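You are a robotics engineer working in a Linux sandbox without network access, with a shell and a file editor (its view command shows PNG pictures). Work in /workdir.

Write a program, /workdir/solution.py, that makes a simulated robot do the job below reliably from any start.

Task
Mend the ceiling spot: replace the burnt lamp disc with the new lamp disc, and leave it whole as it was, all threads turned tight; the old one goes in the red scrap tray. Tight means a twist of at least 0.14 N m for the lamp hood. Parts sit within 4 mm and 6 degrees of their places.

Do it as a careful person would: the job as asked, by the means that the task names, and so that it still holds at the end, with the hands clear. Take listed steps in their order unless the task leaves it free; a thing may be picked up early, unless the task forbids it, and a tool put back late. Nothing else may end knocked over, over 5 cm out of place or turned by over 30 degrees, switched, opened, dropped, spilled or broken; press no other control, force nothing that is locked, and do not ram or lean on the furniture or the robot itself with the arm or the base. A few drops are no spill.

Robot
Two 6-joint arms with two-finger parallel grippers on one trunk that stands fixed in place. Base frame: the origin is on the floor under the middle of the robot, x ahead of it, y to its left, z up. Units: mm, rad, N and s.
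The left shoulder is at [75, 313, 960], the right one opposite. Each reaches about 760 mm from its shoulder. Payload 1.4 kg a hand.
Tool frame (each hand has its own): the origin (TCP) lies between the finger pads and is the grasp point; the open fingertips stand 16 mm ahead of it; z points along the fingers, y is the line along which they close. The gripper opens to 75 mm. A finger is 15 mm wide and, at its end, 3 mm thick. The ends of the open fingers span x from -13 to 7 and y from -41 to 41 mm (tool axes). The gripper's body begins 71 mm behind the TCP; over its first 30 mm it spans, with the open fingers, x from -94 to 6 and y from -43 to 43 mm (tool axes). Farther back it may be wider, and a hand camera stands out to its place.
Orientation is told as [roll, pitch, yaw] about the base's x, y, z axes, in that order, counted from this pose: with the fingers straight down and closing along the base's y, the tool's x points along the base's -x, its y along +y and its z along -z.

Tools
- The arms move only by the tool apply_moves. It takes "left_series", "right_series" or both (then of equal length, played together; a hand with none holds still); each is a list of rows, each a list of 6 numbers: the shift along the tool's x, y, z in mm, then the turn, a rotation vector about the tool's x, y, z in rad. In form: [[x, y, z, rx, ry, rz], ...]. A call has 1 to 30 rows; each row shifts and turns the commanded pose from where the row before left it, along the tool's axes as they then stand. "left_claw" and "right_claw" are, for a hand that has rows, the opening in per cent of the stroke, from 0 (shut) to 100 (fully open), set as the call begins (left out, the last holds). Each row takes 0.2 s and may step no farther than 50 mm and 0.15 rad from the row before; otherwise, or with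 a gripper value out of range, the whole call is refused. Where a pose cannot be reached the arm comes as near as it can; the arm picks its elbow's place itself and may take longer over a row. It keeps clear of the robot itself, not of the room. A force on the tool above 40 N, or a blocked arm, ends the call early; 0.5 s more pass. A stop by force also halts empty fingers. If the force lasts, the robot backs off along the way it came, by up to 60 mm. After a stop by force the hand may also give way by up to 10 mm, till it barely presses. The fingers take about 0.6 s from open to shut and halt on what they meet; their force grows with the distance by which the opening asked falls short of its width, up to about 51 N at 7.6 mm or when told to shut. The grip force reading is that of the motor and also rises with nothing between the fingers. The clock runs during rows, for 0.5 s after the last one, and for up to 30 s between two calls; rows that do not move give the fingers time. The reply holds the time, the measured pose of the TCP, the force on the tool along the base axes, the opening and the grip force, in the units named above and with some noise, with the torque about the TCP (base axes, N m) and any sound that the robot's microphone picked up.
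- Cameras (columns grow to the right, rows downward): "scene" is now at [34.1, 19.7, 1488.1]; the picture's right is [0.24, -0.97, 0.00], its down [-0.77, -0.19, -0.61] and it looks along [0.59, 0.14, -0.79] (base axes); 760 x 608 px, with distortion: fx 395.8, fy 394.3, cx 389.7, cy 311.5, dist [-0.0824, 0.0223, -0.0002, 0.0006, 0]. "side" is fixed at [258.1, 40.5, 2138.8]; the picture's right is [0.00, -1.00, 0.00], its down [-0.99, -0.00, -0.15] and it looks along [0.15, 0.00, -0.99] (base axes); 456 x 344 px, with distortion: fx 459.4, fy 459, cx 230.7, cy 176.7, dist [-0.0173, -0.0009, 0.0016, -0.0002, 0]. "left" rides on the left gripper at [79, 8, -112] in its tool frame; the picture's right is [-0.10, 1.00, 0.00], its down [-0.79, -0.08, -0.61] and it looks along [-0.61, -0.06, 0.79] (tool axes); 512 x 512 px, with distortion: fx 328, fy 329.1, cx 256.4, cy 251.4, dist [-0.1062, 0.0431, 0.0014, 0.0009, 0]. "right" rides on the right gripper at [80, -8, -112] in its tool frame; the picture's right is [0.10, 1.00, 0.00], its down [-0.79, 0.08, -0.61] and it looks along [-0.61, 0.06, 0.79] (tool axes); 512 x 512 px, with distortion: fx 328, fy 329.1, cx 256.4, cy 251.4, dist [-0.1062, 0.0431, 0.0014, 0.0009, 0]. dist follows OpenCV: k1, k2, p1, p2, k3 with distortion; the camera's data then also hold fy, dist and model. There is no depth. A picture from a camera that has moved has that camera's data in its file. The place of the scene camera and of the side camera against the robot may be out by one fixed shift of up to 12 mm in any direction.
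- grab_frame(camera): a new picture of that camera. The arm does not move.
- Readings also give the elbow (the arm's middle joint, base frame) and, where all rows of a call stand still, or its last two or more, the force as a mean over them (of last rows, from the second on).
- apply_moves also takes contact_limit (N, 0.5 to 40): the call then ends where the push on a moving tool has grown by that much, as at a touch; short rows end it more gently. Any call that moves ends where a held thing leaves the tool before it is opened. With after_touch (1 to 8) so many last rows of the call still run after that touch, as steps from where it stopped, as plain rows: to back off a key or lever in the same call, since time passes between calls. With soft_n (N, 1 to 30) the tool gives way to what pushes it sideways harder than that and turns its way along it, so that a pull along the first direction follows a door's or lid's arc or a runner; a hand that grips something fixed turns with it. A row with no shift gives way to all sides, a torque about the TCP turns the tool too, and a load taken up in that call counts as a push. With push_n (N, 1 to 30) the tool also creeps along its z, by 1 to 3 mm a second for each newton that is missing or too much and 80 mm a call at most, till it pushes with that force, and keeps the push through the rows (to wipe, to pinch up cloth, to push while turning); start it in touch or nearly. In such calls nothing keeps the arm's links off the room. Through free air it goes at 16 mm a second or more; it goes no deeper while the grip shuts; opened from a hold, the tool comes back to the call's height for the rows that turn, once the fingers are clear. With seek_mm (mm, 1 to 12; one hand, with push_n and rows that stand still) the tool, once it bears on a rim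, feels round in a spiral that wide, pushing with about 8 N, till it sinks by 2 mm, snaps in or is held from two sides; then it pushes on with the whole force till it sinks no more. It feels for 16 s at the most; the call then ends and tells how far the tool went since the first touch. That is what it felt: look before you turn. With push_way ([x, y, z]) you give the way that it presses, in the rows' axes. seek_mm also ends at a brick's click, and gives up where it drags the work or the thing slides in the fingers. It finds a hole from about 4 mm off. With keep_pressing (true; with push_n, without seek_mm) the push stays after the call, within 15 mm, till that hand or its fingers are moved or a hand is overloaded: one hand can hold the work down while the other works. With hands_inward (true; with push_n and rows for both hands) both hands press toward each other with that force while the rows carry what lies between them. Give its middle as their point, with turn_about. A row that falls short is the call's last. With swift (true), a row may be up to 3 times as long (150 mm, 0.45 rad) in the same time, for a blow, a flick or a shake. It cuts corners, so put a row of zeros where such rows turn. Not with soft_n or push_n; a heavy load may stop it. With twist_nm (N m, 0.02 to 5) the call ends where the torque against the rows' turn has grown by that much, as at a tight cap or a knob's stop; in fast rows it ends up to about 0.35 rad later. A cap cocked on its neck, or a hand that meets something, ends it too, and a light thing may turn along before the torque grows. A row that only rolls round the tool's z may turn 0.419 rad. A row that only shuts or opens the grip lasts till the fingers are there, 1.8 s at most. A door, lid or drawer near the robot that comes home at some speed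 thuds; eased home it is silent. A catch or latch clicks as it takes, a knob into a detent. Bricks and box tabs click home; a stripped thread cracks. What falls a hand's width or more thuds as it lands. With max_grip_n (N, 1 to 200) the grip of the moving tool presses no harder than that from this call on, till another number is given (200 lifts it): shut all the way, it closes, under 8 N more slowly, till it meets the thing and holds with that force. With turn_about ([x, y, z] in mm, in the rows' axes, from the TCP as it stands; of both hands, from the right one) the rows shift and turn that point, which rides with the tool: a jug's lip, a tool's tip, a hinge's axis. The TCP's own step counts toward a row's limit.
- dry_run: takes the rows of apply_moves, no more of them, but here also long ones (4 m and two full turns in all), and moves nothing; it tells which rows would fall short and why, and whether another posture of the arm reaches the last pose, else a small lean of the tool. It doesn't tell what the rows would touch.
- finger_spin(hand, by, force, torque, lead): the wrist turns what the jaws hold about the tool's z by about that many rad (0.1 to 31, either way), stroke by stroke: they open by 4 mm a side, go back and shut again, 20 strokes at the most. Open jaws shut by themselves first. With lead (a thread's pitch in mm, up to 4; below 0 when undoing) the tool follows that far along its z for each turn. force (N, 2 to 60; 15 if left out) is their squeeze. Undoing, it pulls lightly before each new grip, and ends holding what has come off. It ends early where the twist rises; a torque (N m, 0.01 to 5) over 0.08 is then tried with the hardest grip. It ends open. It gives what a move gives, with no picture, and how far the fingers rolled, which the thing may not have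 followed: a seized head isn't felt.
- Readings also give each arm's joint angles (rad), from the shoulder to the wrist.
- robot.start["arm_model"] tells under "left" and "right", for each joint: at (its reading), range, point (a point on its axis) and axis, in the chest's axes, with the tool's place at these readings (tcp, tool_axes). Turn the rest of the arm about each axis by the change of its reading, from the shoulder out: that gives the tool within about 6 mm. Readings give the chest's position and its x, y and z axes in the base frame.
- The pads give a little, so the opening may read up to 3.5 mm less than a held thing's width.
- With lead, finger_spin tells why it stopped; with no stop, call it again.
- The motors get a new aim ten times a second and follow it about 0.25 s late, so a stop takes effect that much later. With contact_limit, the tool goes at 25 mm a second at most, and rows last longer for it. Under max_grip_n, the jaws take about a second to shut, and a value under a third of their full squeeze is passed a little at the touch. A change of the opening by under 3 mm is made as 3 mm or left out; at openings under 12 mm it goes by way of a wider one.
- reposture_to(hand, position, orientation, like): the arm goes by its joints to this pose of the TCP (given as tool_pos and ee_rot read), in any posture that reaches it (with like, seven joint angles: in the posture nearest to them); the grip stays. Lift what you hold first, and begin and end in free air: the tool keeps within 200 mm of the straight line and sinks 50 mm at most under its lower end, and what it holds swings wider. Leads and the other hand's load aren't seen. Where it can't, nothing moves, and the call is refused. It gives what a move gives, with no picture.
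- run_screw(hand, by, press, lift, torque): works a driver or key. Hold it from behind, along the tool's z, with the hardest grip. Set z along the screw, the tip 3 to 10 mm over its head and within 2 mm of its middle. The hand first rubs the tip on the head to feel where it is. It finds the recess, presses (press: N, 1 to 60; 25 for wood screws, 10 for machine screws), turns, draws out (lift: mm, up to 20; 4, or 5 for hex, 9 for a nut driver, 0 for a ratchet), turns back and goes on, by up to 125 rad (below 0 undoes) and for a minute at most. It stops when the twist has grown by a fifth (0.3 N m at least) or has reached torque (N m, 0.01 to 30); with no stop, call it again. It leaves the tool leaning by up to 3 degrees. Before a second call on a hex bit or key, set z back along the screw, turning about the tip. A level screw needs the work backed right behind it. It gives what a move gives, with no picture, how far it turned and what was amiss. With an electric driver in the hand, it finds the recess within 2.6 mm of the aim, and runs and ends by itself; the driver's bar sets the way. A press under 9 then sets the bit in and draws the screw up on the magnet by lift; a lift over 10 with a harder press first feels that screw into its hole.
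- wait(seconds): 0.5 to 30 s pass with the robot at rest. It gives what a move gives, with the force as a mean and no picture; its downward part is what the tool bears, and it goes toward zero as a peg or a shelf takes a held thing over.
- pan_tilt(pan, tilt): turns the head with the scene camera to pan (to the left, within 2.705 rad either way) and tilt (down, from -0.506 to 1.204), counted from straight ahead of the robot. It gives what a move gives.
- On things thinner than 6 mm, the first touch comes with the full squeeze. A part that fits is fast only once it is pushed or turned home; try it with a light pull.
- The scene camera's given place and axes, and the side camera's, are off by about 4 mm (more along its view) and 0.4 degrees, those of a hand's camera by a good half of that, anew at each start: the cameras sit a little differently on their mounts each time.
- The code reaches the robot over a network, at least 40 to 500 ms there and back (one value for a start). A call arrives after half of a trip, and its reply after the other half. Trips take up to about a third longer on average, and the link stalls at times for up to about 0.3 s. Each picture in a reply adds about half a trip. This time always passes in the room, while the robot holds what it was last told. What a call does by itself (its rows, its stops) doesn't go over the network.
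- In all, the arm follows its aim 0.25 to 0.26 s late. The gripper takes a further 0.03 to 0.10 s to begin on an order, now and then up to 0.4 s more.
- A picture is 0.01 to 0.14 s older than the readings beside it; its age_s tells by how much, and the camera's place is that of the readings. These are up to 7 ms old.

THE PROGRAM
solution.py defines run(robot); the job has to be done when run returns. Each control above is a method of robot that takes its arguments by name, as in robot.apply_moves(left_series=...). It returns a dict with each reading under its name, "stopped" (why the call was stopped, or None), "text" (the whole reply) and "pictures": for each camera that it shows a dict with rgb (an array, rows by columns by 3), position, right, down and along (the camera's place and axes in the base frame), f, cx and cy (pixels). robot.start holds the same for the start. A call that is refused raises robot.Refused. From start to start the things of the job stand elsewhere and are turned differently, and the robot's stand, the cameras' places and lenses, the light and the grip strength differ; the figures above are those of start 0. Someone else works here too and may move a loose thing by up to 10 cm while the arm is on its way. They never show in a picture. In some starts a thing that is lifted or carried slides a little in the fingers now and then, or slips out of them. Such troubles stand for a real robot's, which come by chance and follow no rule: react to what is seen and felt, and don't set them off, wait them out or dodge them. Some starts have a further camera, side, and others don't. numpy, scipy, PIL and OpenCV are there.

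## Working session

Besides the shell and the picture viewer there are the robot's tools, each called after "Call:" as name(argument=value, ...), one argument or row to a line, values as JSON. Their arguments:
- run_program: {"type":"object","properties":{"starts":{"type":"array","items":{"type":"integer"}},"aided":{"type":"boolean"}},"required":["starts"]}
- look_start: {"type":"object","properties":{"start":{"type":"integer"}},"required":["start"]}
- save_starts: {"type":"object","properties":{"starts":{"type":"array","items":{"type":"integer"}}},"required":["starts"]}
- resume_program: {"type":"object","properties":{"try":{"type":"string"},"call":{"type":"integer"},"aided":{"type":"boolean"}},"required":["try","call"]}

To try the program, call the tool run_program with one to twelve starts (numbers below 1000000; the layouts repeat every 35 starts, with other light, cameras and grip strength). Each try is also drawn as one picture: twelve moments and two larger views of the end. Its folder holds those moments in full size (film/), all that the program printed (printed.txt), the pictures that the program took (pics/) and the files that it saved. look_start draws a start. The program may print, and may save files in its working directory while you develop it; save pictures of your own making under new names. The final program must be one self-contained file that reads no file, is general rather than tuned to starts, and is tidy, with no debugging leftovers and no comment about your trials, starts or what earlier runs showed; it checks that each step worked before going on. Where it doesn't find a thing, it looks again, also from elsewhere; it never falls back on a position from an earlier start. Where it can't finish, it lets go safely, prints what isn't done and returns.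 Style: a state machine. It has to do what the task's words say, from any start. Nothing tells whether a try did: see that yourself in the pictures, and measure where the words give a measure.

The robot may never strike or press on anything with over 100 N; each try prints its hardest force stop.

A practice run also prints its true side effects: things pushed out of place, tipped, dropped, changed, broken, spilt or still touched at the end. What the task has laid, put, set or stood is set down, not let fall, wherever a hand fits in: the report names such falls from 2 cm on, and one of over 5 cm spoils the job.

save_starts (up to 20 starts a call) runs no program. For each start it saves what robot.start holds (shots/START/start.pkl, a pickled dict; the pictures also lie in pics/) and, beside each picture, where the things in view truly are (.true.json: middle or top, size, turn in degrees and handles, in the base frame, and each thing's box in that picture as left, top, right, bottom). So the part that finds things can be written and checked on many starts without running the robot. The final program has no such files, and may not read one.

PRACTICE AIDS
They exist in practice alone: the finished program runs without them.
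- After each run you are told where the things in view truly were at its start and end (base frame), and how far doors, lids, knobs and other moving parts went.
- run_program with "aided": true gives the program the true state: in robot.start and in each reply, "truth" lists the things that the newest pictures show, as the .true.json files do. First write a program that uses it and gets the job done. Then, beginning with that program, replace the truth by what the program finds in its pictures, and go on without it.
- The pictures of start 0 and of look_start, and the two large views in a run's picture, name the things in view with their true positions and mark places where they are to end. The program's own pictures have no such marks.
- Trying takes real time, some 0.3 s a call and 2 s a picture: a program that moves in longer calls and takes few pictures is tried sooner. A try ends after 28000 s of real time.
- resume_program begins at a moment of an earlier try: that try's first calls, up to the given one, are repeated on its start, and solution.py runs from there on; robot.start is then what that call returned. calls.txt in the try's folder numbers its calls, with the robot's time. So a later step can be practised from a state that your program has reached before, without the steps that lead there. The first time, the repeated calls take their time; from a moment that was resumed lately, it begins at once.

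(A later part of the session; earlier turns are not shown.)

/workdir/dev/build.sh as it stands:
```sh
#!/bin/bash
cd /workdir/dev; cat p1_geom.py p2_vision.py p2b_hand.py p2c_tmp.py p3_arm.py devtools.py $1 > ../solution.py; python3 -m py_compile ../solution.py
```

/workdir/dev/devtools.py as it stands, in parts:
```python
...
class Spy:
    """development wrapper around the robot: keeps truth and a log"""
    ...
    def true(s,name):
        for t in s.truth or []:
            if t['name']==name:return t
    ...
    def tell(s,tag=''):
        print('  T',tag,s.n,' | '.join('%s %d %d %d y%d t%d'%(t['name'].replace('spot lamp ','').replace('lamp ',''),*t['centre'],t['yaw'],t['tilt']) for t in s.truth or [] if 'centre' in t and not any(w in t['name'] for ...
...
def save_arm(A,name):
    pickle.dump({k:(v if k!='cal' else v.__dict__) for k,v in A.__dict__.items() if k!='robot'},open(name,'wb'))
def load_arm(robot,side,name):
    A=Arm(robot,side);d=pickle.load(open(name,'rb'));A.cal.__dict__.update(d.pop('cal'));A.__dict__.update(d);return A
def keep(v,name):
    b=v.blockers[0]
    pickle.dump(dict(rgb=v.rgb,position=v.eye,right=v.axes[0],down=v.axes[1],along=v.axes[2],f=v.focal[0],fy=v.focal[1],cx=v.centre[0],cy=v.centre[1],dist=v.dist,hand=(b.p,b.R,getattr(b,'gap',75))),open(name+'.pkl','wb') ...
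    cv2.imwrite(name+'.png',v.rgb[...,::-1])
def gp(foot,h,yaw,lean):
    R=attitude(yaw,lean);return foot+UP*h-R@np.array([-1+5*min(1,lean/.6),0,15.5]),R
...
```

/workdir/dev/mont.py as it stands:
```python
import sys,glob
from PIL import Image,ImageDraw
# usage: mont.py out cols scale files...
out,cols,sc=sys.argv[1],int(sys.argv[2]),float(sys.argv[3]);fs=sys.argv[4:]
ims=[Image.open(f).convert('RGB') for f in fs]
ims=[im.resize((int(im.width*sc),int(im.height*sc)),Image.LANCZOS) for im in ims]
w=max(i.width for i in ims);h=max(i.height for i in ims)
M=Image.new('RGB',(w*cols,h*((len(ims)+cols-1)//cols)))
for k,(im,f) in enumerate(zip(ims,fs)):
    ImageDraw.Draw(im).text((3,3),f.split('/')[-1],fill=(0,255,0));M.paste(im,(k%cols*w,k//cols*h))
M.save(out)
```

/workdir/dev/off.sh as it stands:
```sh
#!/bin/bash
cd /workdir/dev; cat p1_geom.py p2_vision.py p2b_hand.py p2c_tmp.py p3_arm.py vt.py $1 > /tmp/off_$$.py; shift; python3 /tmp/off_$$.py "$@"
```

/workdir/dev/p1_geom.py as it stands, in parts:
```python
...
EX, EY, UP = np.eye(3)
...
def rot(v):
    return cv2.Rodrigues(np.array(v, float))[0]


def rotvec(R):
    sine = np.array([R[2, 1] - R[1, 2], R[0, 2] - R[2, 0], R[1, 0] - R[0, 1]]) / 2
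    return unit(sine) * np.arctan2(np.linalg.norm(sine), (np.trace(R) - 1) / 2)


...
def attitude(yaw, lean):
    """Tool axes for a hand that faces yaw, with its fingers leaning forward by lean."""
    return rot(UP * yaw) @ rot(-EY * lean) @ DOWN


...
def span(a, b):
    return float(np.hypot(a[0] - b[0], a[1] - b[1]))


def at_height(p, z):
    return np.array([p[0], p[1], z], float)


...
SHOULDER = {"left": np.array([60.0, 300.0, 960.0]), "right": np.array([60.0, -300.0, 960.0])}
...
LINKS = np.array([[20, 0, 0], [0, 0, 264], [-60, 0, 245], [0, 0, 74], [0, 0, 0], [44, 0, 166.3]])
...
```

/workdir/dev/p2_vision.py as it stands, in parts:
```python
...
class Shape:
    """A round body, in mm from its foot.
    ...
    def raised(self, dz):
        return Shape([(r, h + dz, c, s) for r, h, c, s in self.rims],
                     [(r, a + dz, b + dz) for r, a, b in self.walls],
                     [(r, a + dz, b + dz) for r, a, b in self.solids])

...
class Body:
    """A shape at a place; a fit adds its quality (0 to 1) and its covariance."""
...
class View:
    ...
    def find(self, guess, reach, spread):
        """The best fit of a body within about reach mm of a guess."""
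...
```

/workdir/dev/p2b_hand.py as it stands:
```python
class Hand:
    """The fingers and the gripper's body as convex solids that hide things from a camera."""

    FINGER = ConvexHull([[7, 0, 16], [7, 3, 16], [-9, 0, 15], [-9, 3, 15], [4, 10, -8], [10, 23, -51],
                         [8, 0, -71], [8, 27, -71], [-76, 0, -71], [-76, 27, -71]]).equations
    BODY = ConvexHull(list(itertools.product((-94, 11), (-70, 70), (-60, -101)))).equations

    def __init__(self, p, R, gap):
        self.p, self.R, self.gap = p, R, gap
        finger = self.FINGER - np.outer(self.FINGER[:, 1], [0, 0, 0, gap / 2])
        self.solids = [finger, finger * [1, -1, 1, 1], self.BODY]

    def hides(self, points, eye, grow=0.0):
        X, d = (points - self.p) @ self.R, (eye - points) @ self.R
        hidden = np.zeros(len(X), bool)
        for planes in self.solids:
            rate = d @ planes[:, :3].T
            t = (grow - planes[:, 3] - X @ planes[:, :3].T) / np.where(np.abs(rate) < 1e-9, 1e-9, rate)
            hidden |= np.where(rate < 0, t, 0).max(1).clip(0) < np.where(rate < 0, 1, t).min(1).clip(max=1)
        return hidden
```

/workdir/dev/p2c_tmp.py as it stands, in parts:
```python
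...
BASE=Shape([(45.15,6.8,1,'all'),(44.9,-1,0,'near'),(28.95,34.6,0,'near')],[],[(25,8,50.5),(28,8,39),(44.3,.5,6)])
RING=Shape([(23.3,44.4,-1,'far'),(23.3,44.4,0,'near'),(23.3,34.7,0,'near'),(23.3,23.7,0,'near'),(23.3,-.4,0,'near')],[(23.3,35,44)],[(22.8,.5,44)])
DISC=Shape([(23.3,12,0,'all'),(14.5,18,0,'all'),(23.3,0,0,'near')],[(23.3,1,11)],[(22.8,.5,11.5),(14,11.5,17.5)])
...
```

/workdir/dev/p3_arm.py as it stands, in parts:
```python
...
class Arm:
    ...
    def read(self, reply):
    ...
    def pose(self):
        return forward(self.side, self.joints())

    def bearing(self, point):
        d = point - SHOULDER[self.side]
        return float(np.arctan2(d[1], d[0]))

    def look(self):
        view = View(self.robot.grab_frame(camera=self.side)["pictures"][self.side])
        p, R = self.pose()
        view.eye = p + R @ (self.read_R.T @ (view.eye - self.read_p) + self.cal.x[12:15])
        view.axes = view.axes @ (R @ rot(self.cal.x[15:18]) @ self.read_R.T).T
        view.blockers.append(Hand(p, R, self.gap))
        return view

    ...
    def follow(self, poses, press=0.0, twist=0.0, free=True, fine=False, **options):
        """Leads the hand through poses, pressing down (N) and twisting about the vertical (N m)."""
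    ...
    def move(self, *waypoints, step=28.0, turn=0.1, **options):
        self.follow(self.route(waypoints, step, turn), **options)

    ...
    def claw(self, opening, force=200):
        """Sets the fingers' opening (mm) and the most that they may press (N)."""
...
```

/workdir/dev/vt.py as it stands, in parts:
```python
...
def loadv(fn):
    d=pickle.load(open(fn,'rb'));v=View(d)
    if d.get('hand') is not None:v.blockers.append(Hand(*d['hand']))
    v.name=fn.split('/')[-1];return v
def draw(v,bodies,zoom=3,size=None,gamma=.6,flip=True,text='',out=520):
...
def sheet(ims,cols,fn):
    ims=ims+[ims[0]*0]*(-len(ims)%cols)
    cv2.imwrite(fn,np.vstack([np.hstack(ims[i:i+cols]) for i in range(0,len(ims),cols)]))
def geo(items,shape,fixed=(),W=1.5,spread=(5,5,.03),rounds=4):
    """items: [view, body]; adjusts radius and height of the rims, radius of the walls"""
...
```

```bash
cd /workdir/dev; cat > t4.py <<'EOF'
import collections,re
D=pickle.load(open('../runs/016_start1/dry.pkl','rb'))
print(collections.Counter(re.sub(r'[\d.]+','#',d[4])[:150] for d in D))
rows=[]
for p,R,a,l,t in D:
    cam=p+R@[79,8,-112];w=p-R@LINKS[5];bad='body' in t
    rows.append((span(cam,SHOULDER['left']),span(w,SHOULDER['left']),bad,p,a,l,cam,w,t[-110:-50]))
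for r in sorted(rows,key=lambda r:-r[0]):
    if r[2] or r[0]<100:print('%4.0f %4.0f'%r[:2],r[2],r[3].round(),'%.2f %.2f'%r[4:6],r[6].round(),r[7].round())
EOF
./off.sh t4.py | head -120
```

```text
Counter({'every row is in reach': 352, "left hand would fall short: row # (row #: the arm would meet the robot's body; short by # mm and # rad; no clear posture reaches the last pose from he": 144, "left hand would fall short: row # (row #: the arm would meet the robot's body; short by # mm and # rad; another posture of the arm reaches the last po": 4})
 424  409 True [206. -81. 818.] -1.53 0.20 [301. -49. 912.] [197. -85. 989.]
 392  365 True [139. -55. 867.] -1.59 0.43 [257. -39. 936.] [ 168.  -49. 1037.]
 373  426 True [174. -66. 870.] -1.13 -0.25 [215. -39. 998.] [ 112. -123. 1021.]
 367  432 True [135. -77. 861.] -1.01 -0.23 [178. -47. 987.] [  76. -132. 1013.]
 356  425 True [168. -59. 860.] -0.99 -0.23 [207. -25. 987.] [ 116. -121. 1012.]
 348  398 True [145. -82. 820.] 1.08 0.17 [ 54. -48. 917.] [160. -86. 991.]
 341  370 True [204. -95. 840.] -0.74 0.70 [261.  25. 875.] [231. -28. 996.]
 336  360 True [204. -48. 819.] -1.00 0.44 [279.  45. 886.] [222. -22. 988.]
 336  444 True [188. -63. 851.] -0.51 -0.13 [207.  -2. 973.] [ 178. -128. 1010.]
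 333  376 True [233. -74. 770.] -0.70 0.55 [274.  45. 824.] [246. -27. 934.]
 333  374 True [190. -49. 812.] -0.97 0.25 [256.  31. 901.] [189. -51. 984.]
 331  381 True [144. -82. 856.] -0.81 0.34 [213.   7. 935.] [ 152.  -70. 1027.]
 330  307 True [202.  31. 751.] -1.49 0.69 [318.  95. 787.] [263.  69. 907.]
 326  353 True [167. -28. 775.] 1.31 0.10 [ 76. -25. 878.] [193. -27. 945.]
 310  412 True [149. -97. 832.] -0.21 0.23 [156.   5. 923.] [ 149. -102. 1004.]
 308  425 True [138. -81. 759.] -0.17 0.05 [143.   3. 867.] [ 139. -117.  927.]
 307  436 True [207. -35. 766.] -0.10 -0.16 [196.  24. 890.] [ 228. -102.  923.]
 306  423 True [174. -78. 875.] 0.17 0.09 [142.   5. 980.] [ 187. -104. 1045.]
 301  411 True [206. -59. 845.] -0.23 0.12 [200.  33. 947.] [ 210.  -82. 1016.]
 298  334 True [177. -47. 786.] -0.79 0.54 [240.  62. 842.] [198.  -4. 951.]
 298  405 True [166. -54. 871.] 0.55 0.02 [111.   7. 982.] [ 197.  -81. 1038.]
 292  401 True [198.   1. 759.] -0.55 -0.24 [211.  51. 886.] [188. -80. 910.]
 287  286 True [268. 104. 759.] 1.49 0.22 [187.  42. 851.] [272. 108. 931.]
 283  402 True [172.  -4. 828.] 0.57 -0.29 [141.  29. 957.] [242. -58. 975.]
 279  357 True [144.  -5. 832.] -0.82 -0.07 [188.  52. 949.] [115. -52. 995.]
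 279  363 True [204. -41. 859.] -0.42 0.31 [214.  68. 942.] [ 205.  -33. 1031.]
 274  325 True [131.  22. 767.] -1.12 -0.18 [181.  54. 891.] [ 76. -24. 923.]
 273  375 True [135. -62. 801.] -0.19 0.23 [141.  40. 892.] [135. -68. 973.]
 272  334 True [239. -61. 819.] 0.20 0.68 [164.  48. 857.] [196.  -6. 977.]
 264  391 True [124.  -9. 858.] 0.35 -0.22 [103.  40. 984.] [ 165.  -76. 1011.]
 263  338 True [216.  -8. 815.] -0.54 0.31 [232. 100. 898.] [216.   0. 987.]
 255  276 True [184.  21. 760.] 1.03 0.67 [ 54.  45. 799.] [115.  29. 918.]
 255  285 True [154.  24. 841.] 1.13 0.35 [ 43.  45. 919.] [ 138.   26. 1012.]
 251  355 True [206. -26. 773.] 0.07 0.27 [163.  71. 860.] [206. -24. 945.]
 250  328 True [127.  10. 866.] -0.73 0.03 [174.  78. 975.] [ 108.  -24. 1033.]
 249  370 True [209.   9. 768.] 0.26 -0.00 [162.  73. 880.] [239. -24. 934.]
 243  308 True [294.  51. 765.] 0.59 0.50 [176.  87. 825.] [254.  60. 932.]
 242  361 True [147. -13. 779.] -0.07 0.04 [138.  71. 887.] [154. -49. 947.]
 228  309 True [253.   5. 774.] 0.02 0.52 [190. 112. 832.] [229.  41. 940.]
 227  258 True [237.  96. 783.] 1.05 0.41 [121.  81. 854.] [212.  91. 953.]
 227  250 True [141.  71. 758.] -1.12 0.17 [215. 135. 854.] [131.  61. 929.]
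 222  296 True [123. -11. 809.] 0.58 0.41 [ 47.  78. 880.] [105.   7. 979.]
 220  201 True [180. 138. 777.] 1.57 0.25 [ 92.  82. 866.] [181. 139. 949.]
 219  286 True [129.   3. 768.] -0.53 0.38 [171. 111. 842.] [135.  24. 939.]
 217  195 True [124. 110. 813.] -1.34 0.48 [232. 167. 875.] [157. 130. 980.]
 217  250 True [129.  19. 846.] -0.71 0.58 [194. 129. 896.] [ 153.   68. 1009.]
 216  275 True [139.  -6. 849.] -0.46 0.53 [172. 115. 905.] [ 148.   40. 1015.]
 212  328 True [191.  53. 847.] -0.30 -0.04 [185. 128. 962.] [ 201.    4. 1012.]
 210  275 True [160.  72. 832.] 1.01 -0.00 [ 84.  91. 944.] [204.  66. 998.]
 209  332 True [187.  47. 812.] -0.09 -0.04 [166. 120. 926.] [205.   1. 976.]
 209  263 True [138.  78. 868.] 1.16 -0.07 [ 68.  91. 986.] [ 194.   74. 1031.]
 205  182 True [203. 411. 826.] 1.56 0.36 [265. 315. 903.] [213. 397. 997.]
 204  167 True [138. 152. 812.] -1.59 0.22 [232. 191. 904.] [131. 149. 984.]
 192  227 True [219. 124. 811.] -0.86 0.35 [241. 234. 889.] [221. 139. 983.]
 192  246 True [202.  16. 832.] -0.19 0.70 [174. 146. 867.] [183.  86. 988.]
 187  183 True [195. 415. 839.] -1.32 0.14 [124. 475. 940.] [ 212.  402. 1010.]
 185  176 True [192. 163. 755.] -1.13 0.51 [244. 276. 814.] [208. 204. 922.]
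 184  161 True [164. 416. 769.] -1.58 0.02 [110. 477. 879.] [194. 389. 936.]
 183  153 True [185. 216. 779.] -1.56 0.13 [243. 290. 879.] [173. 198. 949.]
 182  201 True [149. 138. 763.] 1.49 -0.15 [ 89. 120. 885.] [211. 166. 921.]
 181  199 True [210. 403. 767.] 1.55 -0.20 [233. 353. 892.] [168. 467. 921.]
 180  150 True [163. 189. 855.] -1.32 0.68 [240. 296. 892.] [ 201.  249. 1012.]
 180  256 True [201. 109. 799.] -0.66 0.12 [211. 201. 900.] [200.  86. 969.]
 179  178 True [196. 447. 813.] -1.02 0.58 [ 72. 479. 864.] [142. 457. 976.]
 177  159 True [229. 339. 803.] -1.15 0.67 [156. 449. 841.] [188. 394. 960.]
 177  233 True [187. 152. 809.] -1.01 -0.10 [214. 213. 928.] [169.  93. 970.]
 174  162 True [207. 380. 844.] 1.32 0.47 [229. 261. 909.] [ 216.  346. 1013.]
 171  276 True [213.  97. 827.] -0.29 0.13 [189. 187. 928.] [221.  76. 998.]
 171  261 True [130.  63. 769.] 0.60 0.16 [ 60. 129. 867.] [143.  52. 941.]
 168  275 True [159. 113. 763.] 0.72 -0.21 [112. 140. 889.] [232.  86. 916.]
 168  174 True [164. 138. 852.] -0.98 0.48 [220. 246. 915.] [ 179.  172. 1020.]
 168  181 True [127. 123. 848.] 1.14 0.38 [ 13. 139. 923.] [ 106.  125. 1019.]
 167  136 True [192. 318. 856.] -1.56 0.11 [187. 409. 958.] [ 196.  293. 1026.]
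 167  249 True [186. 157. 824.] -0.84 -0.21 [200. 210. 950.] [177.  80. 977.]
 165  236 True [267. 136. 777.] 0.52 0.45 [150. 161. 844.] [235. 141. 946.]
 162  135 True [153. 391. 801.] -1.60 0.02 [103. 456. 912.] [181. 361. 968.]
 162  208 True [136.  36. 865.] -0.34 0.69 [152. 167. 901.] [ 140.  108. 1021.]
 161  125 True [169. 356. 899.] 1.52 0.45 [210. 243. 965.] [ 182.  325. 1067.]
 160  163 True [127. 433. 862.] -1.34 0.02 [ 50. 460. 973.] [ 167.  424. 1030.]
 150  201 True [180. 416. 755.] -1.01 -0.06 [112. 441. 871.] [232. 403. 919.]
 150  189 True [213. 273. 807.] -1.14 -0.11 [204. 340. 927.] [229. 214. 968.]
 147  149 True [234. 309. 804.] -0.91 0.55 [158. 409. 858.] [202. 346. 968.]
 145  252 True [202. 160. 793.] -0.46 -0.08 [187. 229. 911.] [221. 107. 956.]
 145  262 True [164.  93. 783.] 0.24 0.08 [113. 165. 889.] [184.  69. 952.]
 144  124 True [180. 316. 837.] 1.54 0.13 [182. 223. 938.] [ 178.  338. 1008.]
 144  166 True [173. 388. 795.] -1.20 -0.01 [111. 435. 908.] [213. 365. 961.]
 143  234 True [213. 108. 774.] -0.23 0.32 [173. 212. 855.] [208. 118. 945.]
 142  217 True [177. 118. 797.] -0.52 0.26 [179. 223. 886.] [177. 117. 969.]
 141  112 True [178. 263. 902.] -1.13 0.57 [169. 390. 954.] [ 171.  316. 1066.]
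 141  252 True [122. 101. 766.] 0.49 -0.03 [ 74. 160. 880.] [157.  67. 931.]
 138  103 True [148. 369. 913.] -1.17 0.57 [ 41. 437. 965.] [ 102.  394. 1077.]
 135  193 True [177. 190. 753.] 1.10 -0.08 [109. 174. 870.] [231. 210. 915.]
 130  192 True [130. 437. 841.] 1.12 -0.13 [162. 381. 962.] [  91.  489. 1000.]
 128  113 True [151. 215. 905.] 1.13 0.56 [ 31. 176. 958.] [ 104.  196. 1069.]
 127  158 True [166. 236. 753.] -1.24 -0.14 [187. 295. 875.] [151. 171. 911.]
 126  101 True [166. 244. 849.] -1.00 0.59 [163. 372. 899.] [ 161.  300. 1012.]
 122  136 True [169. 260. 811.] 1.59 -0.19 [143. 210. 936.] [193. 331. 966.]
 117   83 True [140. 301. 839.] -1.34 0.18 [124. 398. 934.] [ 143.  288. 1010.]
 113  200 True [252. 429. 764.] -0.00 0.44 [149. 369. 832.] [226. 412. 934.]
 112  231 True [188. 390. 789.] 0.56 -0.24 [161. 347. 917.] [219. 467. 940.]
 109   89 True [133. 256. 922.] 1.35 0.18 [  59.  191. 1018.] [ 142.  266. 1094.]
 108  198 True [185. 144. 778.] -0.30 0.27 [154. 245. 865.] [184. 146. 950.]
 105  194 True [137. 194. 783.] 0.98 -0.28 [ 91. 200. 912.] [225. 197. 931.]
 103  184 True [262. 267. 759.] -0.27 0.38 [161. 323. 834.] [242. 276. 930.]
 103  157 True [181. 274. 805.] 1.09 -0.06 [130. 224. 922.] [216. 316. 969.]
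 101   82 True [139. 305. 922.] 1.25 0.21 [ 106.  210. 1015.] [ 141.  314. 1094.]
 100  212 False [184. 168. 944.] -0.19 0.07 [ 144.  246. 1050.] [ 201.  141. 1113.]
  99  199 True [189. 316. 807.] 0.86 -0.28 [157. 283. 937.] [238. 390. 955.]
  98  216 False [234. 237. 926.] 0.01 0.08 [ 154.  273. 1031.] [ 263.  227. 1095.]
  97  161 False [174. 325. 901.] 1.11 -0.16 [ 152.  269. 1025.] [ 192.  393. 1058.]
  96  180 False [252. 390. 856.] -0.10 0.45 [136. 358. 924.] [ 222.  380. 1025.]
  96  190 True [137. 109. 815.] 0.23 0.35 [ 79. 206. 893.] [127. 122. 987.]
  95  180 True [266. 263. 767.] 0.26 0.44 [147. 261. 835.] [236. 261. 936.]
  94  188 False [138. 381. 938.] -0.76 -0.29 [  94.  387. 1068.] [ 227.  385. 1085.]
  93  186 True [195. 142. 846.] 0.15 0.39 [112. 223. 920.] [ 178.  156. 1017.]
  91  190 False [170. 227. 918.] 0.78 -0.18 [ 111.  224. 1042.] [ 241.  241. 1074.]
  91  140 True [185. 228. 821.] 0.76 0.29 [ 78. 211. 906.] [179. 226. 993.]
  89  207 False [210. 392. 922.] 0.11 0.08 [ 136.  345. 1028.] [ 235.  411. 1091.]
  88  205 True [173. 171. 842.] -0.10 0.06 [130. 246. 949.] [ 193.  144. 1011.]
```

```bash
cd /workdir; python3 dev/mont.py /tmp/m1.png 2 1.6 start0/pics/000_side.png runs/016_start1/film/11*.png; python3 -c "
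import pickle;d=pickle.load(open('shots/0/start.pkl','rb'));print(d.keys());print(d['text'][:1500])" 
```

```text
dict_keys(['stopped', 'text', 'clock', 'left_tool_pos', 'left_ee_rot', 'left_ft_force', 'left_ft_torque', 'left_finger_gap', 'left_grasp_force', 'left_joint angles', 'left_elbow', 'right_tool_pos', 'right_ee_rot', 'right_ft_force', 'right_ft_torque', 'right_finger_gap', 'right_grasp_force', 'right_joint angles', 'right_elbow', 'chest position', 'chest axes', 'head pan, tilt', 'pictures', 'arm_model'])
clock: 0.0
left_tool_pos: [238.0, 489.4, 978.3]
left_ee_rot: [0.004, 0.002, 0.01]
left_ft_force: [0.3, -0.1, 0.1]
left_ft_torque: [0.03, -0.03, 0.0]
left_finger_gap: 74.9
left_grasp_force: 0.1
left_joint angles: [-0.705, 0.075, 0.0, 1.754, 1.312, 1.574, -0.693]
left_elbow: [90.0, 326.0, 1223.1]
right_tool_pos: [253.6, -92.0, 1021.8]
right_ee_rot: [0.009, 0.008, 0.017]
right_ft_force: [1.7, 0.4, 0.3]
right_ft_torque: [0.0, 0.01, -0.01]
right_finger_gap: 74.9
right_grasp_force: 0.1
right_joint angles: [0.714, 0.182, 0.0, 1.461, 1.499, 1.559, 0.698]
right_elbow: [111.2, -256.0, 1220.0]
chest position: [-0.1, 0.2, 959.9]
chest axes: [[1.0, 0.0, 0.0], [0.0, 1.0, 0.0], [0.0, 0.0, 1.0]]
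head pan, tilt: [0.241, 0.918]
```

View /tmp/m1.png

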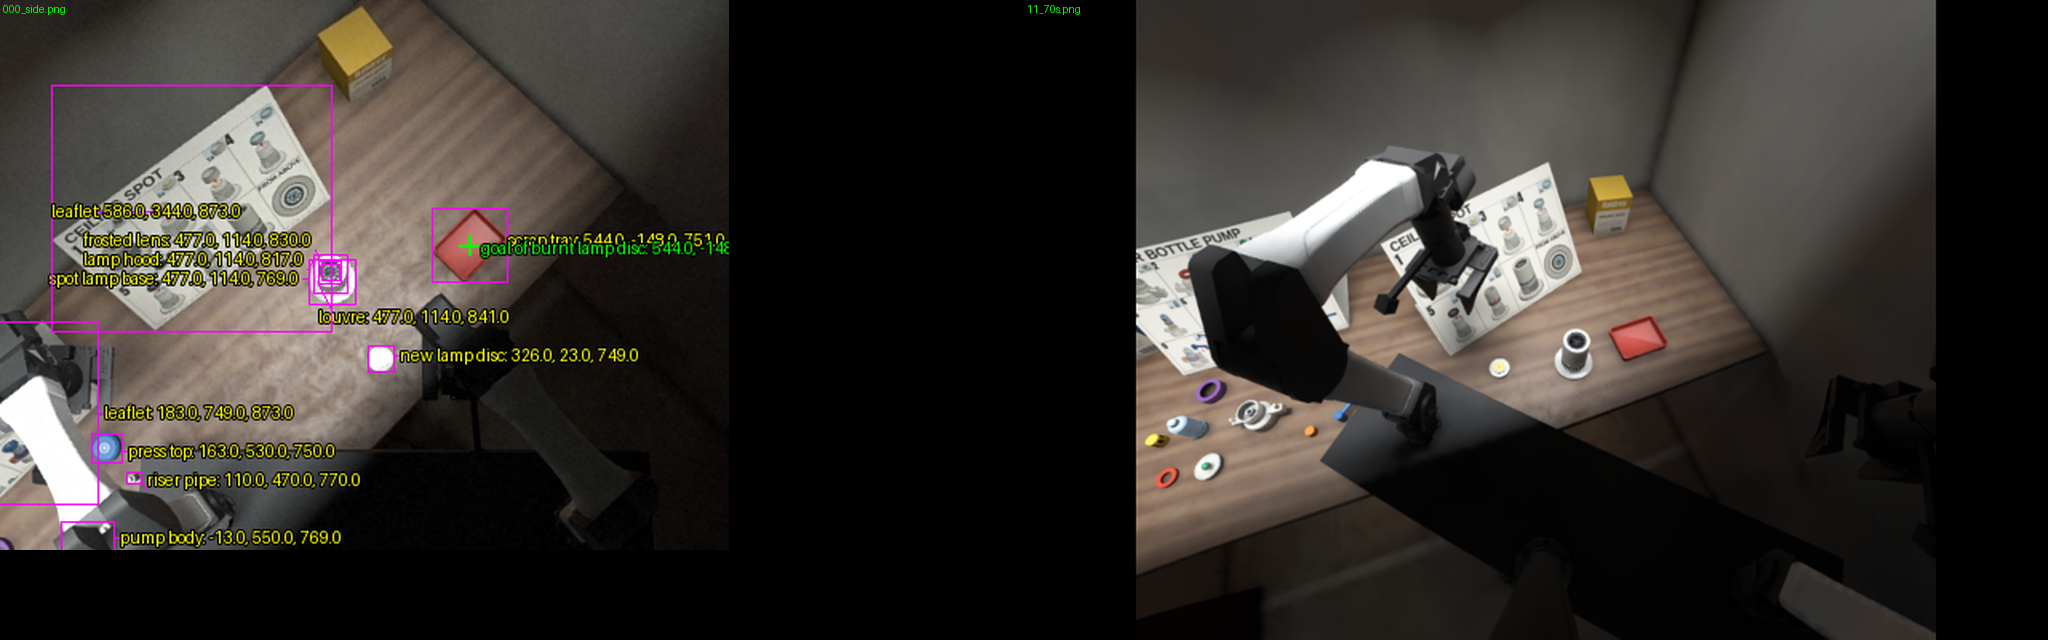

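```bash
cd /workdir/dev; cat > t4.py <<'EOF'
import re
from scipy.optimize import differential_evolution
D=pickle.load(open('../runs/016_start1/dry.pkl','rb'))
bad=np.array(['body' in d[4] for d in D]);P=np.array([d[0] for d in D]);RR=np.array([d[1] for d in D])
def pts(loc): return P[:,None]+np.einsum('nij,kj->nki',RR,np.array(loc,float))
cam=pts([[79,8,-112]]);fing=pts([[0,s*41,15] for s in(-1,1)]+[[0,s*50,-30] for s in (-1,1)]);body=pts([[x,y,z] for x in(-94,-40,8) for y in(-1*50,50) for z in (-71,-100)]);wr=pts([[-44,0,z] for z in(-120,-166)])
def dist(X,b):
    d=np.stack([X[...,0]-b[0],np.abs(X[...,1])-b[1],np.abs(X[...,2]-b[2])-b[3]],-1);return (np.linalg.norm(d.clip(0),axis=-1)+d.max(-1).clip(max=0)).min(1)
def clear(b): return np.min([dist(cam,b)-b[4],dist(fing,b)-b[5],dist(body,b)-b[6],dist(wr,b)-b[7]],0)
def cost(b): c=clear(b);return np.logaddexp(0,np.where(bad,c,-c)/3).clip(max=4).sum()
r=differential_evolution(cost,[(100,200),(330,450),(840,930),(0,40),(0,70),(0,70),(0,70),(0,90)],seed=0,maxiter=150,popsize=12);print(r.x,r.fun)
c=clear(r.x)
for i in np.flatnonzero((c>0)==bad):print(bad[i],round(c[i]),P[i].round(),np.round(D[i][2:4],2),cam[i,0].round(),re.findall(r'short by [\d.]+ mm',D[i][4]))
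EOF
./off.sh t4.py
```

```text
[159.93 450.   840.     8.38  20.36  15.25  20.56  19.08] 113.62508936291664
True 35 [160. 430. 910.] [-0.06  0.51] [ 73. 342. 969.] ['short by 73.0 mm']
True 91 [231. 314. 933.] [-0.08  0.56] [104. 321. 985.] ['short by 17.0 mm']
True 44 [211. 238. 889.] [0.27 0.43] [ 94. 260. 957.] ['short by 62.0 mm']
True 2 [253.   5. 774.] [0.02 0.52] [190. 112. 832.] ['short by 48.0 mm']
False -3 [195.  67. 859.] [0.36 0.31] [115. 142. 942.] []
True 73 [204. 211. 947.] [-0.23  0.54] [ 121.  305. 1002.] ['short by 4.0 mm']
True 44 [139. 305. 922.] [1.25 0.21] [ 106.  210. 1015.] ['short by 33.0 mm']
True 6 [268. 104. 759.] [1.49 0.22] [187.  42. 851.] ['short by 4.0 mm']
False -3 [176.  69. 862.] [0.95 0.14] [ 85.  92. 962.] []
True 37 [148. 369. 913.] [-1.17  0.57] [ 41. 437. 965.] ['short by 30.0 mm']
True 28 [151. 215. 905.] [1.13 0.56] [ 31. 176. 958.] ['short by 29.0 mm']
True 26 [178. 263. 902.] [-1.13  0.57] [169. 390. 954.] ['short by 23.0 mm']
False -1 [228.  -7. 798.] [0.36 0.3 ] [150.  70. 881.] []
True 22 [169. 356. 899.] [1.52 0.45] [210. 243. 965.] ['short by 17.0 mm']
True 40 [145. 417. 918.] [-0.18  0.13] [  72.  359. 1019.] ['short by 14.0 mm']
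True 64 [133. 280. 942.] [ 0.51 -0.07] [  61.  271. 1059.] ['short by 14.0 mm']
True 37 [223. 213. 862.] [0.14 0.27] [126. 257. 950.] ['short by 51.0 mm']
True 5 [233. -74. 770.] [-0.7   0.55] [274.  45. 824.] ['short by 7.0 mm']
False -3 [214.  51. 857.] [-0.54  0.01] [221. 131. 968.] []
True 44 [133. 256. 922.] [1.35 0.18] [  59.  191. 1018.] ['short by 40.0 mm']
True 27 [218. 221. 837.] [0.32 0.4 ] [104. 245. 909.] ['short by 95.0 mm']
True 34 [134. 240. 913.] [-0.44  0.15] [ 100.  329. 1012.] ['short by 8.0 mm']
True 9 [182. 329. 808.] [-0.25 -0.12] [117. 338. 929.] ['short by 68.0 mm']
True 37 [137. 264. 916.] [-0.68  0.16] [ 102.  354. 1014.] ['short by 29.0 mm']
True 55 [173. 408. 931.] [0.38 0.61] [112. 294. 978.] ['short by 45.0 mm']
True 17 [206. -81. 818.] [-1.53  0.2 ] [301. -49. 912.] ['short by 50.0 mm']
True 28 [181. 239. 894.] [0.54 0.61] [ 52. 237. 941.] ['short by 83.0 mm']
True 75 [236. 192. 930.] [-0.09  0.61] [136. 276. 976.] ['short by 27.0 mm']
True 23 [252. 308. 844.] [0.43 0.6 ] [134. 257. 892.] ['short by 67.0 mm']
False -1 [157. -25. 877.] [-0.22  0.24] [158.  79. 967.] []
```

```bash
cd /workdir/dev; cat > t4.py <<'EOF'
import re
from scipy.optimize import differential_evolution
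D=pickle.load(open('../runs/016_start1/dry.pkl','rb'))
bad=np.array(['body' in d[4] for d in D]);p0=SHOULDER['left']+[200,30,30];R0=attitude(0,.1)
T=(.6,.7,.8,.9,1.)
P=np.array([[p0+(d[0]-p0)*t for t in T] for d in D]);RR=np.array([[R0@rot(rotvec(R0.T@d[1])*t) for t in T] for d in D])
def pts(loc): return (P[:,:,None]+np.einsum('ntij,kj->ntki',RR,np.array(loc,float))).reshape(len(D),-1,3)
cam=pts([[79,8,-112],[30,8,-130]]);fing=pts([[0,s*41,15] for s in(-1,1)]+[[0,s*50,-30] for s in (-1,1)]);body=pts([[x,y,z] for x in(-94,-40,8) for y in(-1*50,50) for z in (-71,-100)]);wr=pts([[-44,0,z] for z in(-120,-166)])
def dist(X,b):
    d=np.stack([X[...,0]-b[0],np.abs(X[...,1])-b[1],np.abs(X[...,2]-b[2])-b[3]],-1);a=(np.linalg.norm(d.clip(0),axis=-1)+d.max(-1).clip(max=0))
    Y=X-[60,300,0];Y[...,2]=Y[...,2]-Y[...,2].clip(880,b[8]);return np.minimum(a,np.linalg.norm(Y,axis=-1)-b[9]).min(1)
def clear(b): return np.min([dist(cam,b)-b[4],dist(fing,b)-b[5],dist(body,b)-b[6],dist(wr,b)-b[7]],0)
def cost(b): c=clear(b);return np.logaddexp(0,np.where(bad,c,-c)/3).clip(max=4).sum()
r=differential_evolution(cost,[(140,180),(330,450),(850,900),(0,30),(0,70),(0,70),(0,70),(0,90),(900,1100),(20,90)],seed=0,maxiter=80,popsize=10,polish=False);print(r.x,r.fun)
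c=clear(r.x)
for i in np.flatnonzero((c>0)==bad):print(bad[i],round(c[i]),P[i,-1].round(),np.round(D[i][2:4],2),cam[i,-2].round(),re.findall(r'short by [\d.]+ mm',D[i][4]))
EOF
time ./off.sh t4.py
```

```text
[174.47 412.44 850.39   5.11  12.72   5.6    0.06  78.48 957.69  71.04] 32.611035892426145
False -1 [211. 350. 875.] [1.47 0.07] [222. 264. 982.] []
False -5 [195.  67. 859.] [0.36 0.31] [115. 142. 942.] []
False -8 [176.  69. 862.] [0.95 0.14] [ 85.  92. 962.] []
False -1 [196. 280. 948.] [0.65 0.61] [ 79. 225. 995.] []
True 2 [145. 417. 918.] [-0.18  0.13] [  72.  359. 1019.] ['short by 14.0 mm']
False -4 [212.  53. 854.] [-1.21  0.45] [291. 143. 920.] []
False -2 [214.  51. 857.] [-0.54  0.01] [221. 131. 968.] []
False 0 [221. 287. 870.] [-1.07  0.69] [174. 412. 905.] []
True 3 [195. 415. 839.] [-1.32  0.14] [124. 475. 940.] ['short by 6.0 mm']
True 2 [206. -81. 818.] [-1.53  0.2 ] [301. -49. 912.] ['short by 50.0 mm']
real	0m29.396s
user	0m26.568s
sys	0m3.011s
```

```bash
cd /workdir/dev; cat > t3.py <<'EOF'
def job(S,names,guess,fixed=(),show=(0,1,3),spread=(5,5,.03)):
    it=[]
    for n in names:
        v=loadv('../runs/%s.pkl'%n);b=v.find(Body(S,guess),10,spread);print(b.foot,b.axis[:2]*1000,round(b.quality,2),np.sqrt(np.diag(b.cov))[:3] if b.cov is not None else '');it.append([v,b])
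    ims.extend(draw(it[k][0],[it[k][1]],out=400) for k in show)
    geo(it,S,fixed,spread=spread)
ims=[]
BARE=BASE+Shape([(25.3,52,0,'all'),(5.3,57,0,'far'),(5.5,52,0,'near'),(29,40,0,'all')])
job(BARE,['015_start1/g%d'%k for k in range(7)],[336,126,740],(0,1))
job(BASE+DISC.raised(52)+Shape([(29,40,0,'all')]),['015_start1/e%d'%k for k in range(7)],[336,126,740],(0,1))
job(RING,['015_start1/d%d'%k for k in range(7)],[442,130,740],(0,1),spread=(5,1,.003))
HOOD=Shape([(28.2,73,1,'all'),(20.8,73,-1,'all'),(29,0,0,'near')],[(29,3,70)],[(27.8,.5,72)])
job(HOOD,['014_start1/b%d'%k for k in (0,1,4,6)]+['015_start1/e%d'%k for k in (0,1,4,6)]+['014_start1/a4'],[387,235,740],(1,),show=(1,2,8),spread=(5,2,.003))
sheet(ims,3,'/tmp/z.png')
EOF
./off.sh t3.py
```

```text
[336.75 125.86 740.73] [-14.05  15.08] 0.6 [0.28 0.22 0.68]
[335.7  126.35 739.37] [-6.28  2.67] 0.66 [0.23 0.21 0.66]
[337.04 127.14 740.08] [ 8.22 -1.55] 0.69 [0.19 0.31 0.81]
[335.29 124.59 737.72] [ 1.34 20.51] 0.77 [0.22 0.58 0.64]
[337.82 125.69 738.58] [-19.57  12.72] 0.8 [0.54 0.42 0.64]
[337.1  126.76 739.66] [-22.05  -5.86] 0.76 [0.57 0.29 0.67]
[336.36 126.22 737.4 ] [ 15.48 -28.32] 0.67 [0.38 0.27 0.43]
  rim [45.15, 6.8] (1, 'all') n 573.0 good 0.94
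  rim [44.94, -0.98] (0, 'near') n 301.0 good 0.73
  rim [29.02, 34.81] (0, 'near') n 237.0 good 0.66
  rim [24.97, 50.4] (0, 'all') n 476.0 good 0.80
  rim [5.42, 56.47] (0, 'far') n 77.0 good 0.94
  rim [5.72, 51.54] (0, 'near') n 63.0 good 0.92
  rim [28.97, 38.28] (0, 'all') n 349.0 good 0.72
[336.06 125.3  740.36] [-8.12  1.15] 0.68 [0.27 0.22 0.66]
[334.79 125.89 740.57] [-2.94  2.59] 0.7 [0.19 0.17 0.47]
[336.79 126.42 739.68] [3.23 5.5 ] 0.72 [0.19 0.27 0.62]
[334.85 125.29 738.79] [ 3.51 10.41] 0.78 [0.19 0.43 0.46]
[336.4  126.   739.84] [-14.66   3.25] 0.8 [0.39 0.31 0.44]
[336.24 126.06 740.14] [-17.22  -7.84] 0.77 [0.48 0.25 0.52]
[336.18 125.29 739.22] [-6.43 -3.28] 0.69 [0.3  0.26 0.44]
  rim [45.15, 6.8] (1, 'all') n 573.0 good 0.95
  rim [44.87, -1.05] (0, 'near') n 301.0 good 0.75
  rim [29.02, 34.79] (0, 'near') n 233.0 good 0.70
  rim [23.31, 63.21] (0, 'all') n 413.0 good 0.91
  rim [15.06, 69.18] (0, 'all') n 280.0 good 0.74
  rim [22.84, 50.83] (0, 'near') n 193.0 good 0.81
  rim [28.94, 38.17] (0, 'all') n 343.0 good 0.72
  wall [23.18, 53.0, 63.0] n 28.0 good 0.84
[441.73 129.7  739.84] [-0.37  0.1 ] 0.81 [0.42 0.25 0.61]
[441.08 129.97 740.1 ] [-0.42  0.17] 0.81 [0.28 0.2  0.52]
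[443.14 131.74 739.8 ] [-0.18  0.18] 0.85 [0.24 0.38 0.74]
[441.12 130.33 739.75] [-0.28  0.01] 0.77 [0.29 0.82 0.77]
[441.58 130.71 739.54] [-0.34 -0.07] 0.91 [0.72 0.38 0.62]
[441.32 129.89 740.13] [-0.58 -0.07] 0.91 [0.7  0.37 0.67]
[441.39 129.88 739.33] [-0.13 -0.14] 0.76 [0.47 0.27 0.45]
  rim [23.3, 44.4] (-1, 'far') n 252.0 good 0.86
  rim [23.48, 44.39] (0, 'near') n 201.0 good 0.81
  rim [23.19, 34.51] (0, 'near') n 201.0 good 0.96
  rim [23.51, 24.21] (0, 'near') n 201.0 good 0.77
  rim [23.23, -0.22] (0, 'near') n 201.0 good 0.79
  wall [23.28, 35.0, 44.0] n 30.0 good 0.88
[387.25 234.72 738.74] [ 0.57 -0.39] 0.86 [0.52 0.25 0.69]
[387.18 234.54 739.48] [ 0.75 -0.1 ] 0.84 [0.4  0.25 0.57]
[386.21 235.82 740.12] [ 0.89 -0.95] 0.87 [0.68 0.21 0.33]
[387.4  234.6  739.52] [ 0.46 -0.53] 0.88 [0.49 0.21 0.48]
[387.31 233.84 739.89] [ 0.44 -0.32] 0.85 [0.43 0.22 0.49]
[386.17 234.28 739.83] [ 0.88 -0.29] 0.85 [0.42 0.23 0.62]
[386.57 235.21 739.93] [ 0.84 -0.84] 0.86 [0.68 0.21 0.4 ]
[386.8  234.04 739.8 ] [ 0.36 -0.35] 0.86 [0.5  0.19 0.42]
[386.33 235.71 739.84] [ 0.28 -0.13] 0.52 [0.43 0.35 1.03]
  rim [28.15, 73.0] (1, 'all') n 537.0 good 0.86
  rim [20.71, 73.12] (-1, 'all') n 417.0 good 0.92
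  rim [28.95, -0.16] (0, 'near') n 285.0 good 0.75
  wall [29.01, 3.0, 70.0] n 258.0 good 0.66
```

View /tmp/z.png

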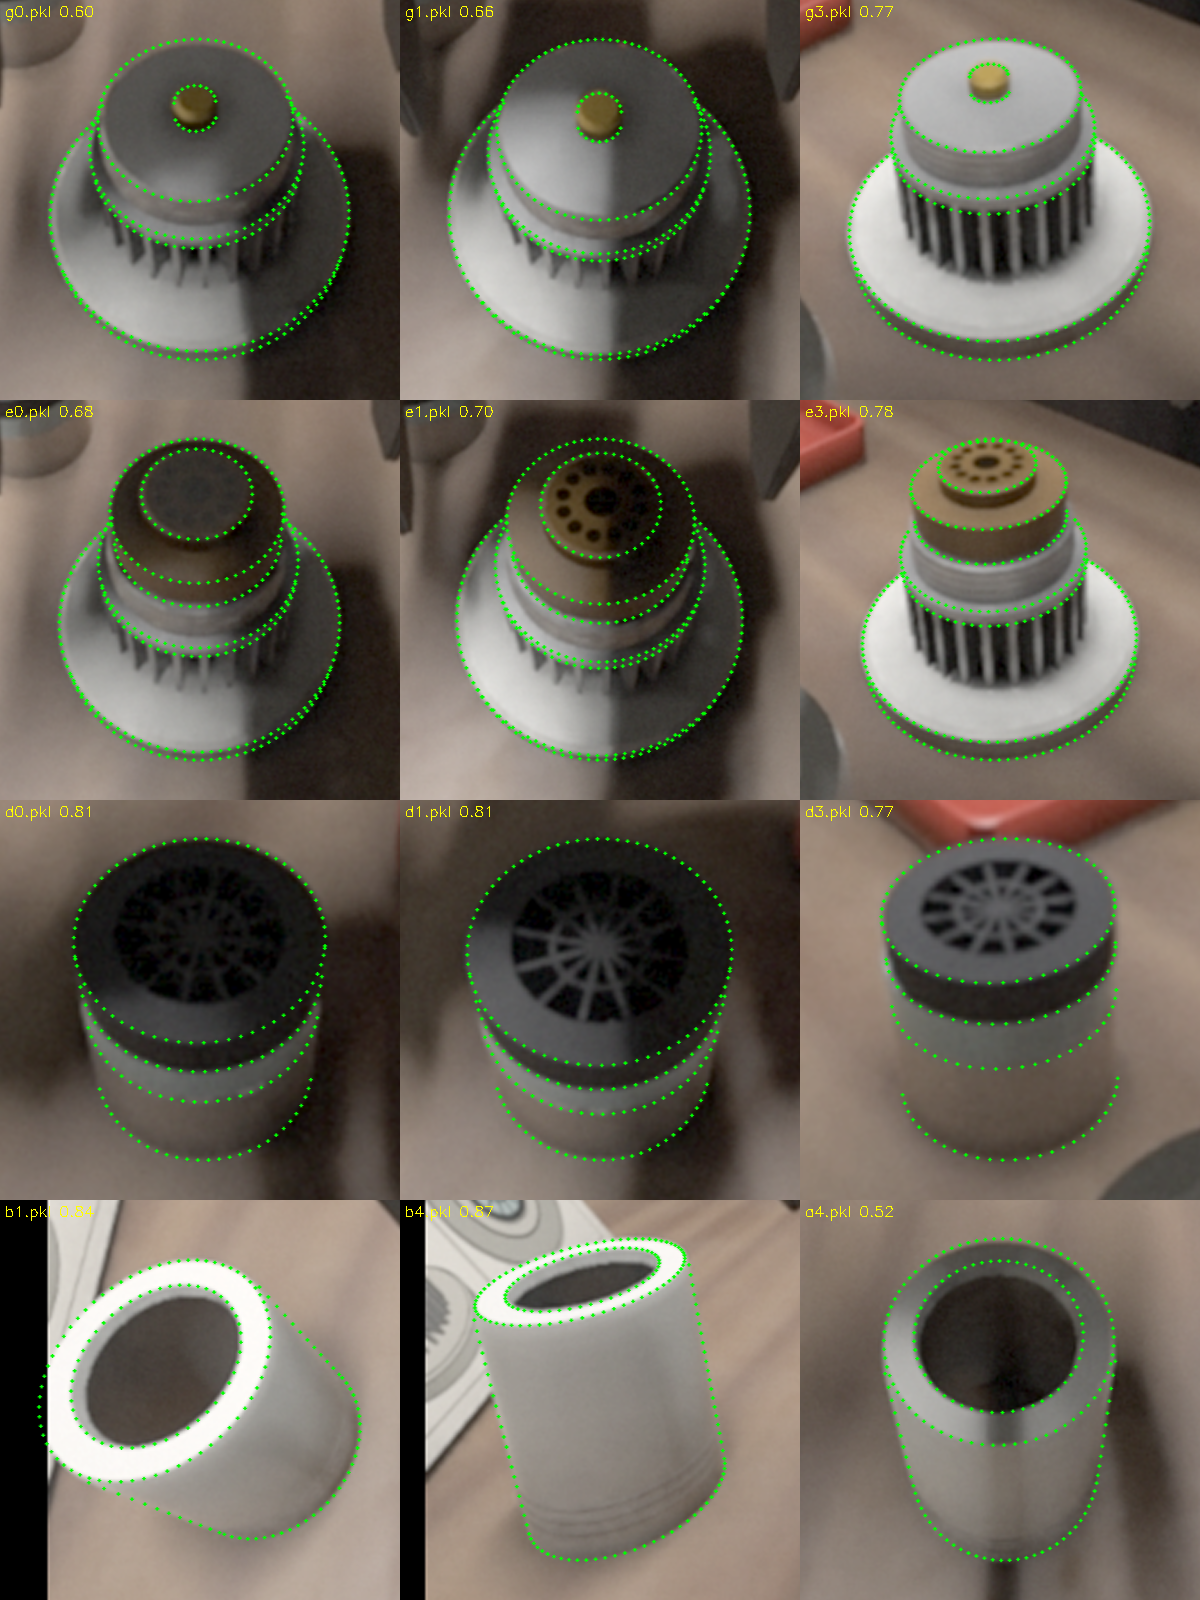

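```bash
cd /workdir/dev; cat > p2c_tmp.py <<'EOF'
BASE=Shape([(45.15,7.6,1,'all'),(44.9,-.2,0,'near'),(29,35.6,0,'near')],[],[(28,8,38.5),(44.3,.5,7)])
NECK=Shape([(29,39,0,'all')],[],[(24.5,38,50.8)])
BARE=BASE+NECK+Shape([(25,51.2,0,'all'),(5.4,57.3,0,'far'),(5.7,52.3,0,'near')])
RING=Shape([(23.3,44.7,-1,'far'),(23.3,44.7,0,'near'),(23.3,34.9,0,'near'),(23.3,24.3,0,'near'),(23.3,0,0,'near')],[(23.3,35,44)],[(22.8,.5,44.2)])
DISC=Shape([(23.3,12,0,'all'),(15.05,18,0,'all'),(23.1,-.2,0,'near')],[(23.3,1,11)],[(22.6,.5,11.5),(14.5,11.5,17.5)])
HOOD=Shape([(28.2,73,1,'all'),(20.75,73.1,-1,'all'),(29,0,0,'near')],[(29,3,70)],[(27.8,.5,72)])
LIT=BASE+NECK+DISC.raised(52)
STACKED=LIT+RING.raised(64)
SPOT=BASE+HOOD.raised(40.5)
EOF
cat > e11.py <<'EOF'
def run(robot):
    robot=Spy(robot);L=load_arm(robot,'left','/workdir/runs/014_start1/L.pkl');L.read(robot.start);L.aim=L.motors.copy();L.way[:]=0;L.doubt[:,0,0]+=L.band**2
    foot=np.array([336.2,126.2,740.]);rad=L.bearing(foot);disc=np.array([257.,264,740]);yaw=1.0
    L.move(gp(disc+[40,0,0],140,yaw,.1));L.move(gp(disc,100,yaw,.1));L.move(gp(disc,50,yaw,.1));v=L.look();keep(v,'h0')
    b=v.find(Body(DISC,disc),12,(8,1,.003));print(b.foot,b.quality);disc=at_height(b.foot,740)
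    L.move(gp(disc,3,yaw,.1),step=8);v=L.look();keep(v,'h1');b=v.find(Body(DISC,disc),4,(3,1,.003));print(b.foot,b.quality,L.pose()[0]-gp(disc,3,yaw,.1)[0])
    L.claw(0,20);v=L.look();keep(v,'h2');b=v.find(Body(DISC,disc),4,(3,1,.003));p,R=L.pose();off=R.T@(b.foot-p);ax=R.T@UP;print('held',off,L.gap,b.quality)
    L.move(gp(disc,120,yaw,.1),step=12);R=attitude(rad,.1)
    at=lambda h,d=0:(foot+UP*h+d-R@off,R)
    L.move(at(110));L.move(at(70),step=12);v=L.look();keep(v,'h3');p,Rn=L.pose();held=v.find(Body(DISC,p+Rn@off,Rn@ax),4,(3,3,.05));print('in hand',Rn.T@(held.foot-p),Rn.T@held.axis-ax,held.quality)
    v.blockers.append(held);b=v.find(Body(BARE,foot),6,(5,1,.003));print('base',b.foot,b.quality);foot=at_height(b.foot,740);robot.tell()
    for d in ([0,0,0],[1.5,0,0],[0,1.5,0],[-2.5,0,0],[0,-2.5,0],[3.5,0,0],[0,3.5,0],[-5,0,0]):
        d=np.array(d,float)
        L.move(at(75,d),step=6);L.move(at(61,d),step=4);p,Rn=L.pose();e0=p+Rn@off-foot
        L.follow([at(h,d) for h in np.linspace(60,51,6)]);p,Rn=L.pose() if 0 else L.pose();e1=p+Rn@off-foot
        L.follow([at(51,d)]*2,press=3);p,Rn=L.pose();e2=p+Rn@off-foot;v=L.look();t=robot.true('new lamp disc');tb=robot.true('spot lamp base')
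        v.blockers.append(Body(DISC,p+Rn@off,Rn@ax));b=v.find(Body(BASE,foot),6,(5,1,.003))
        print(d,e0,e1,e2,t['centre'],t['tilt'],tb['centre'],b.foot-foot);foot=at_height(b.foot,740)
    save_arm(L,'L.pkl');print(off,foot)
EOF
./build.sh e11.py
```

```text
(no output)
```

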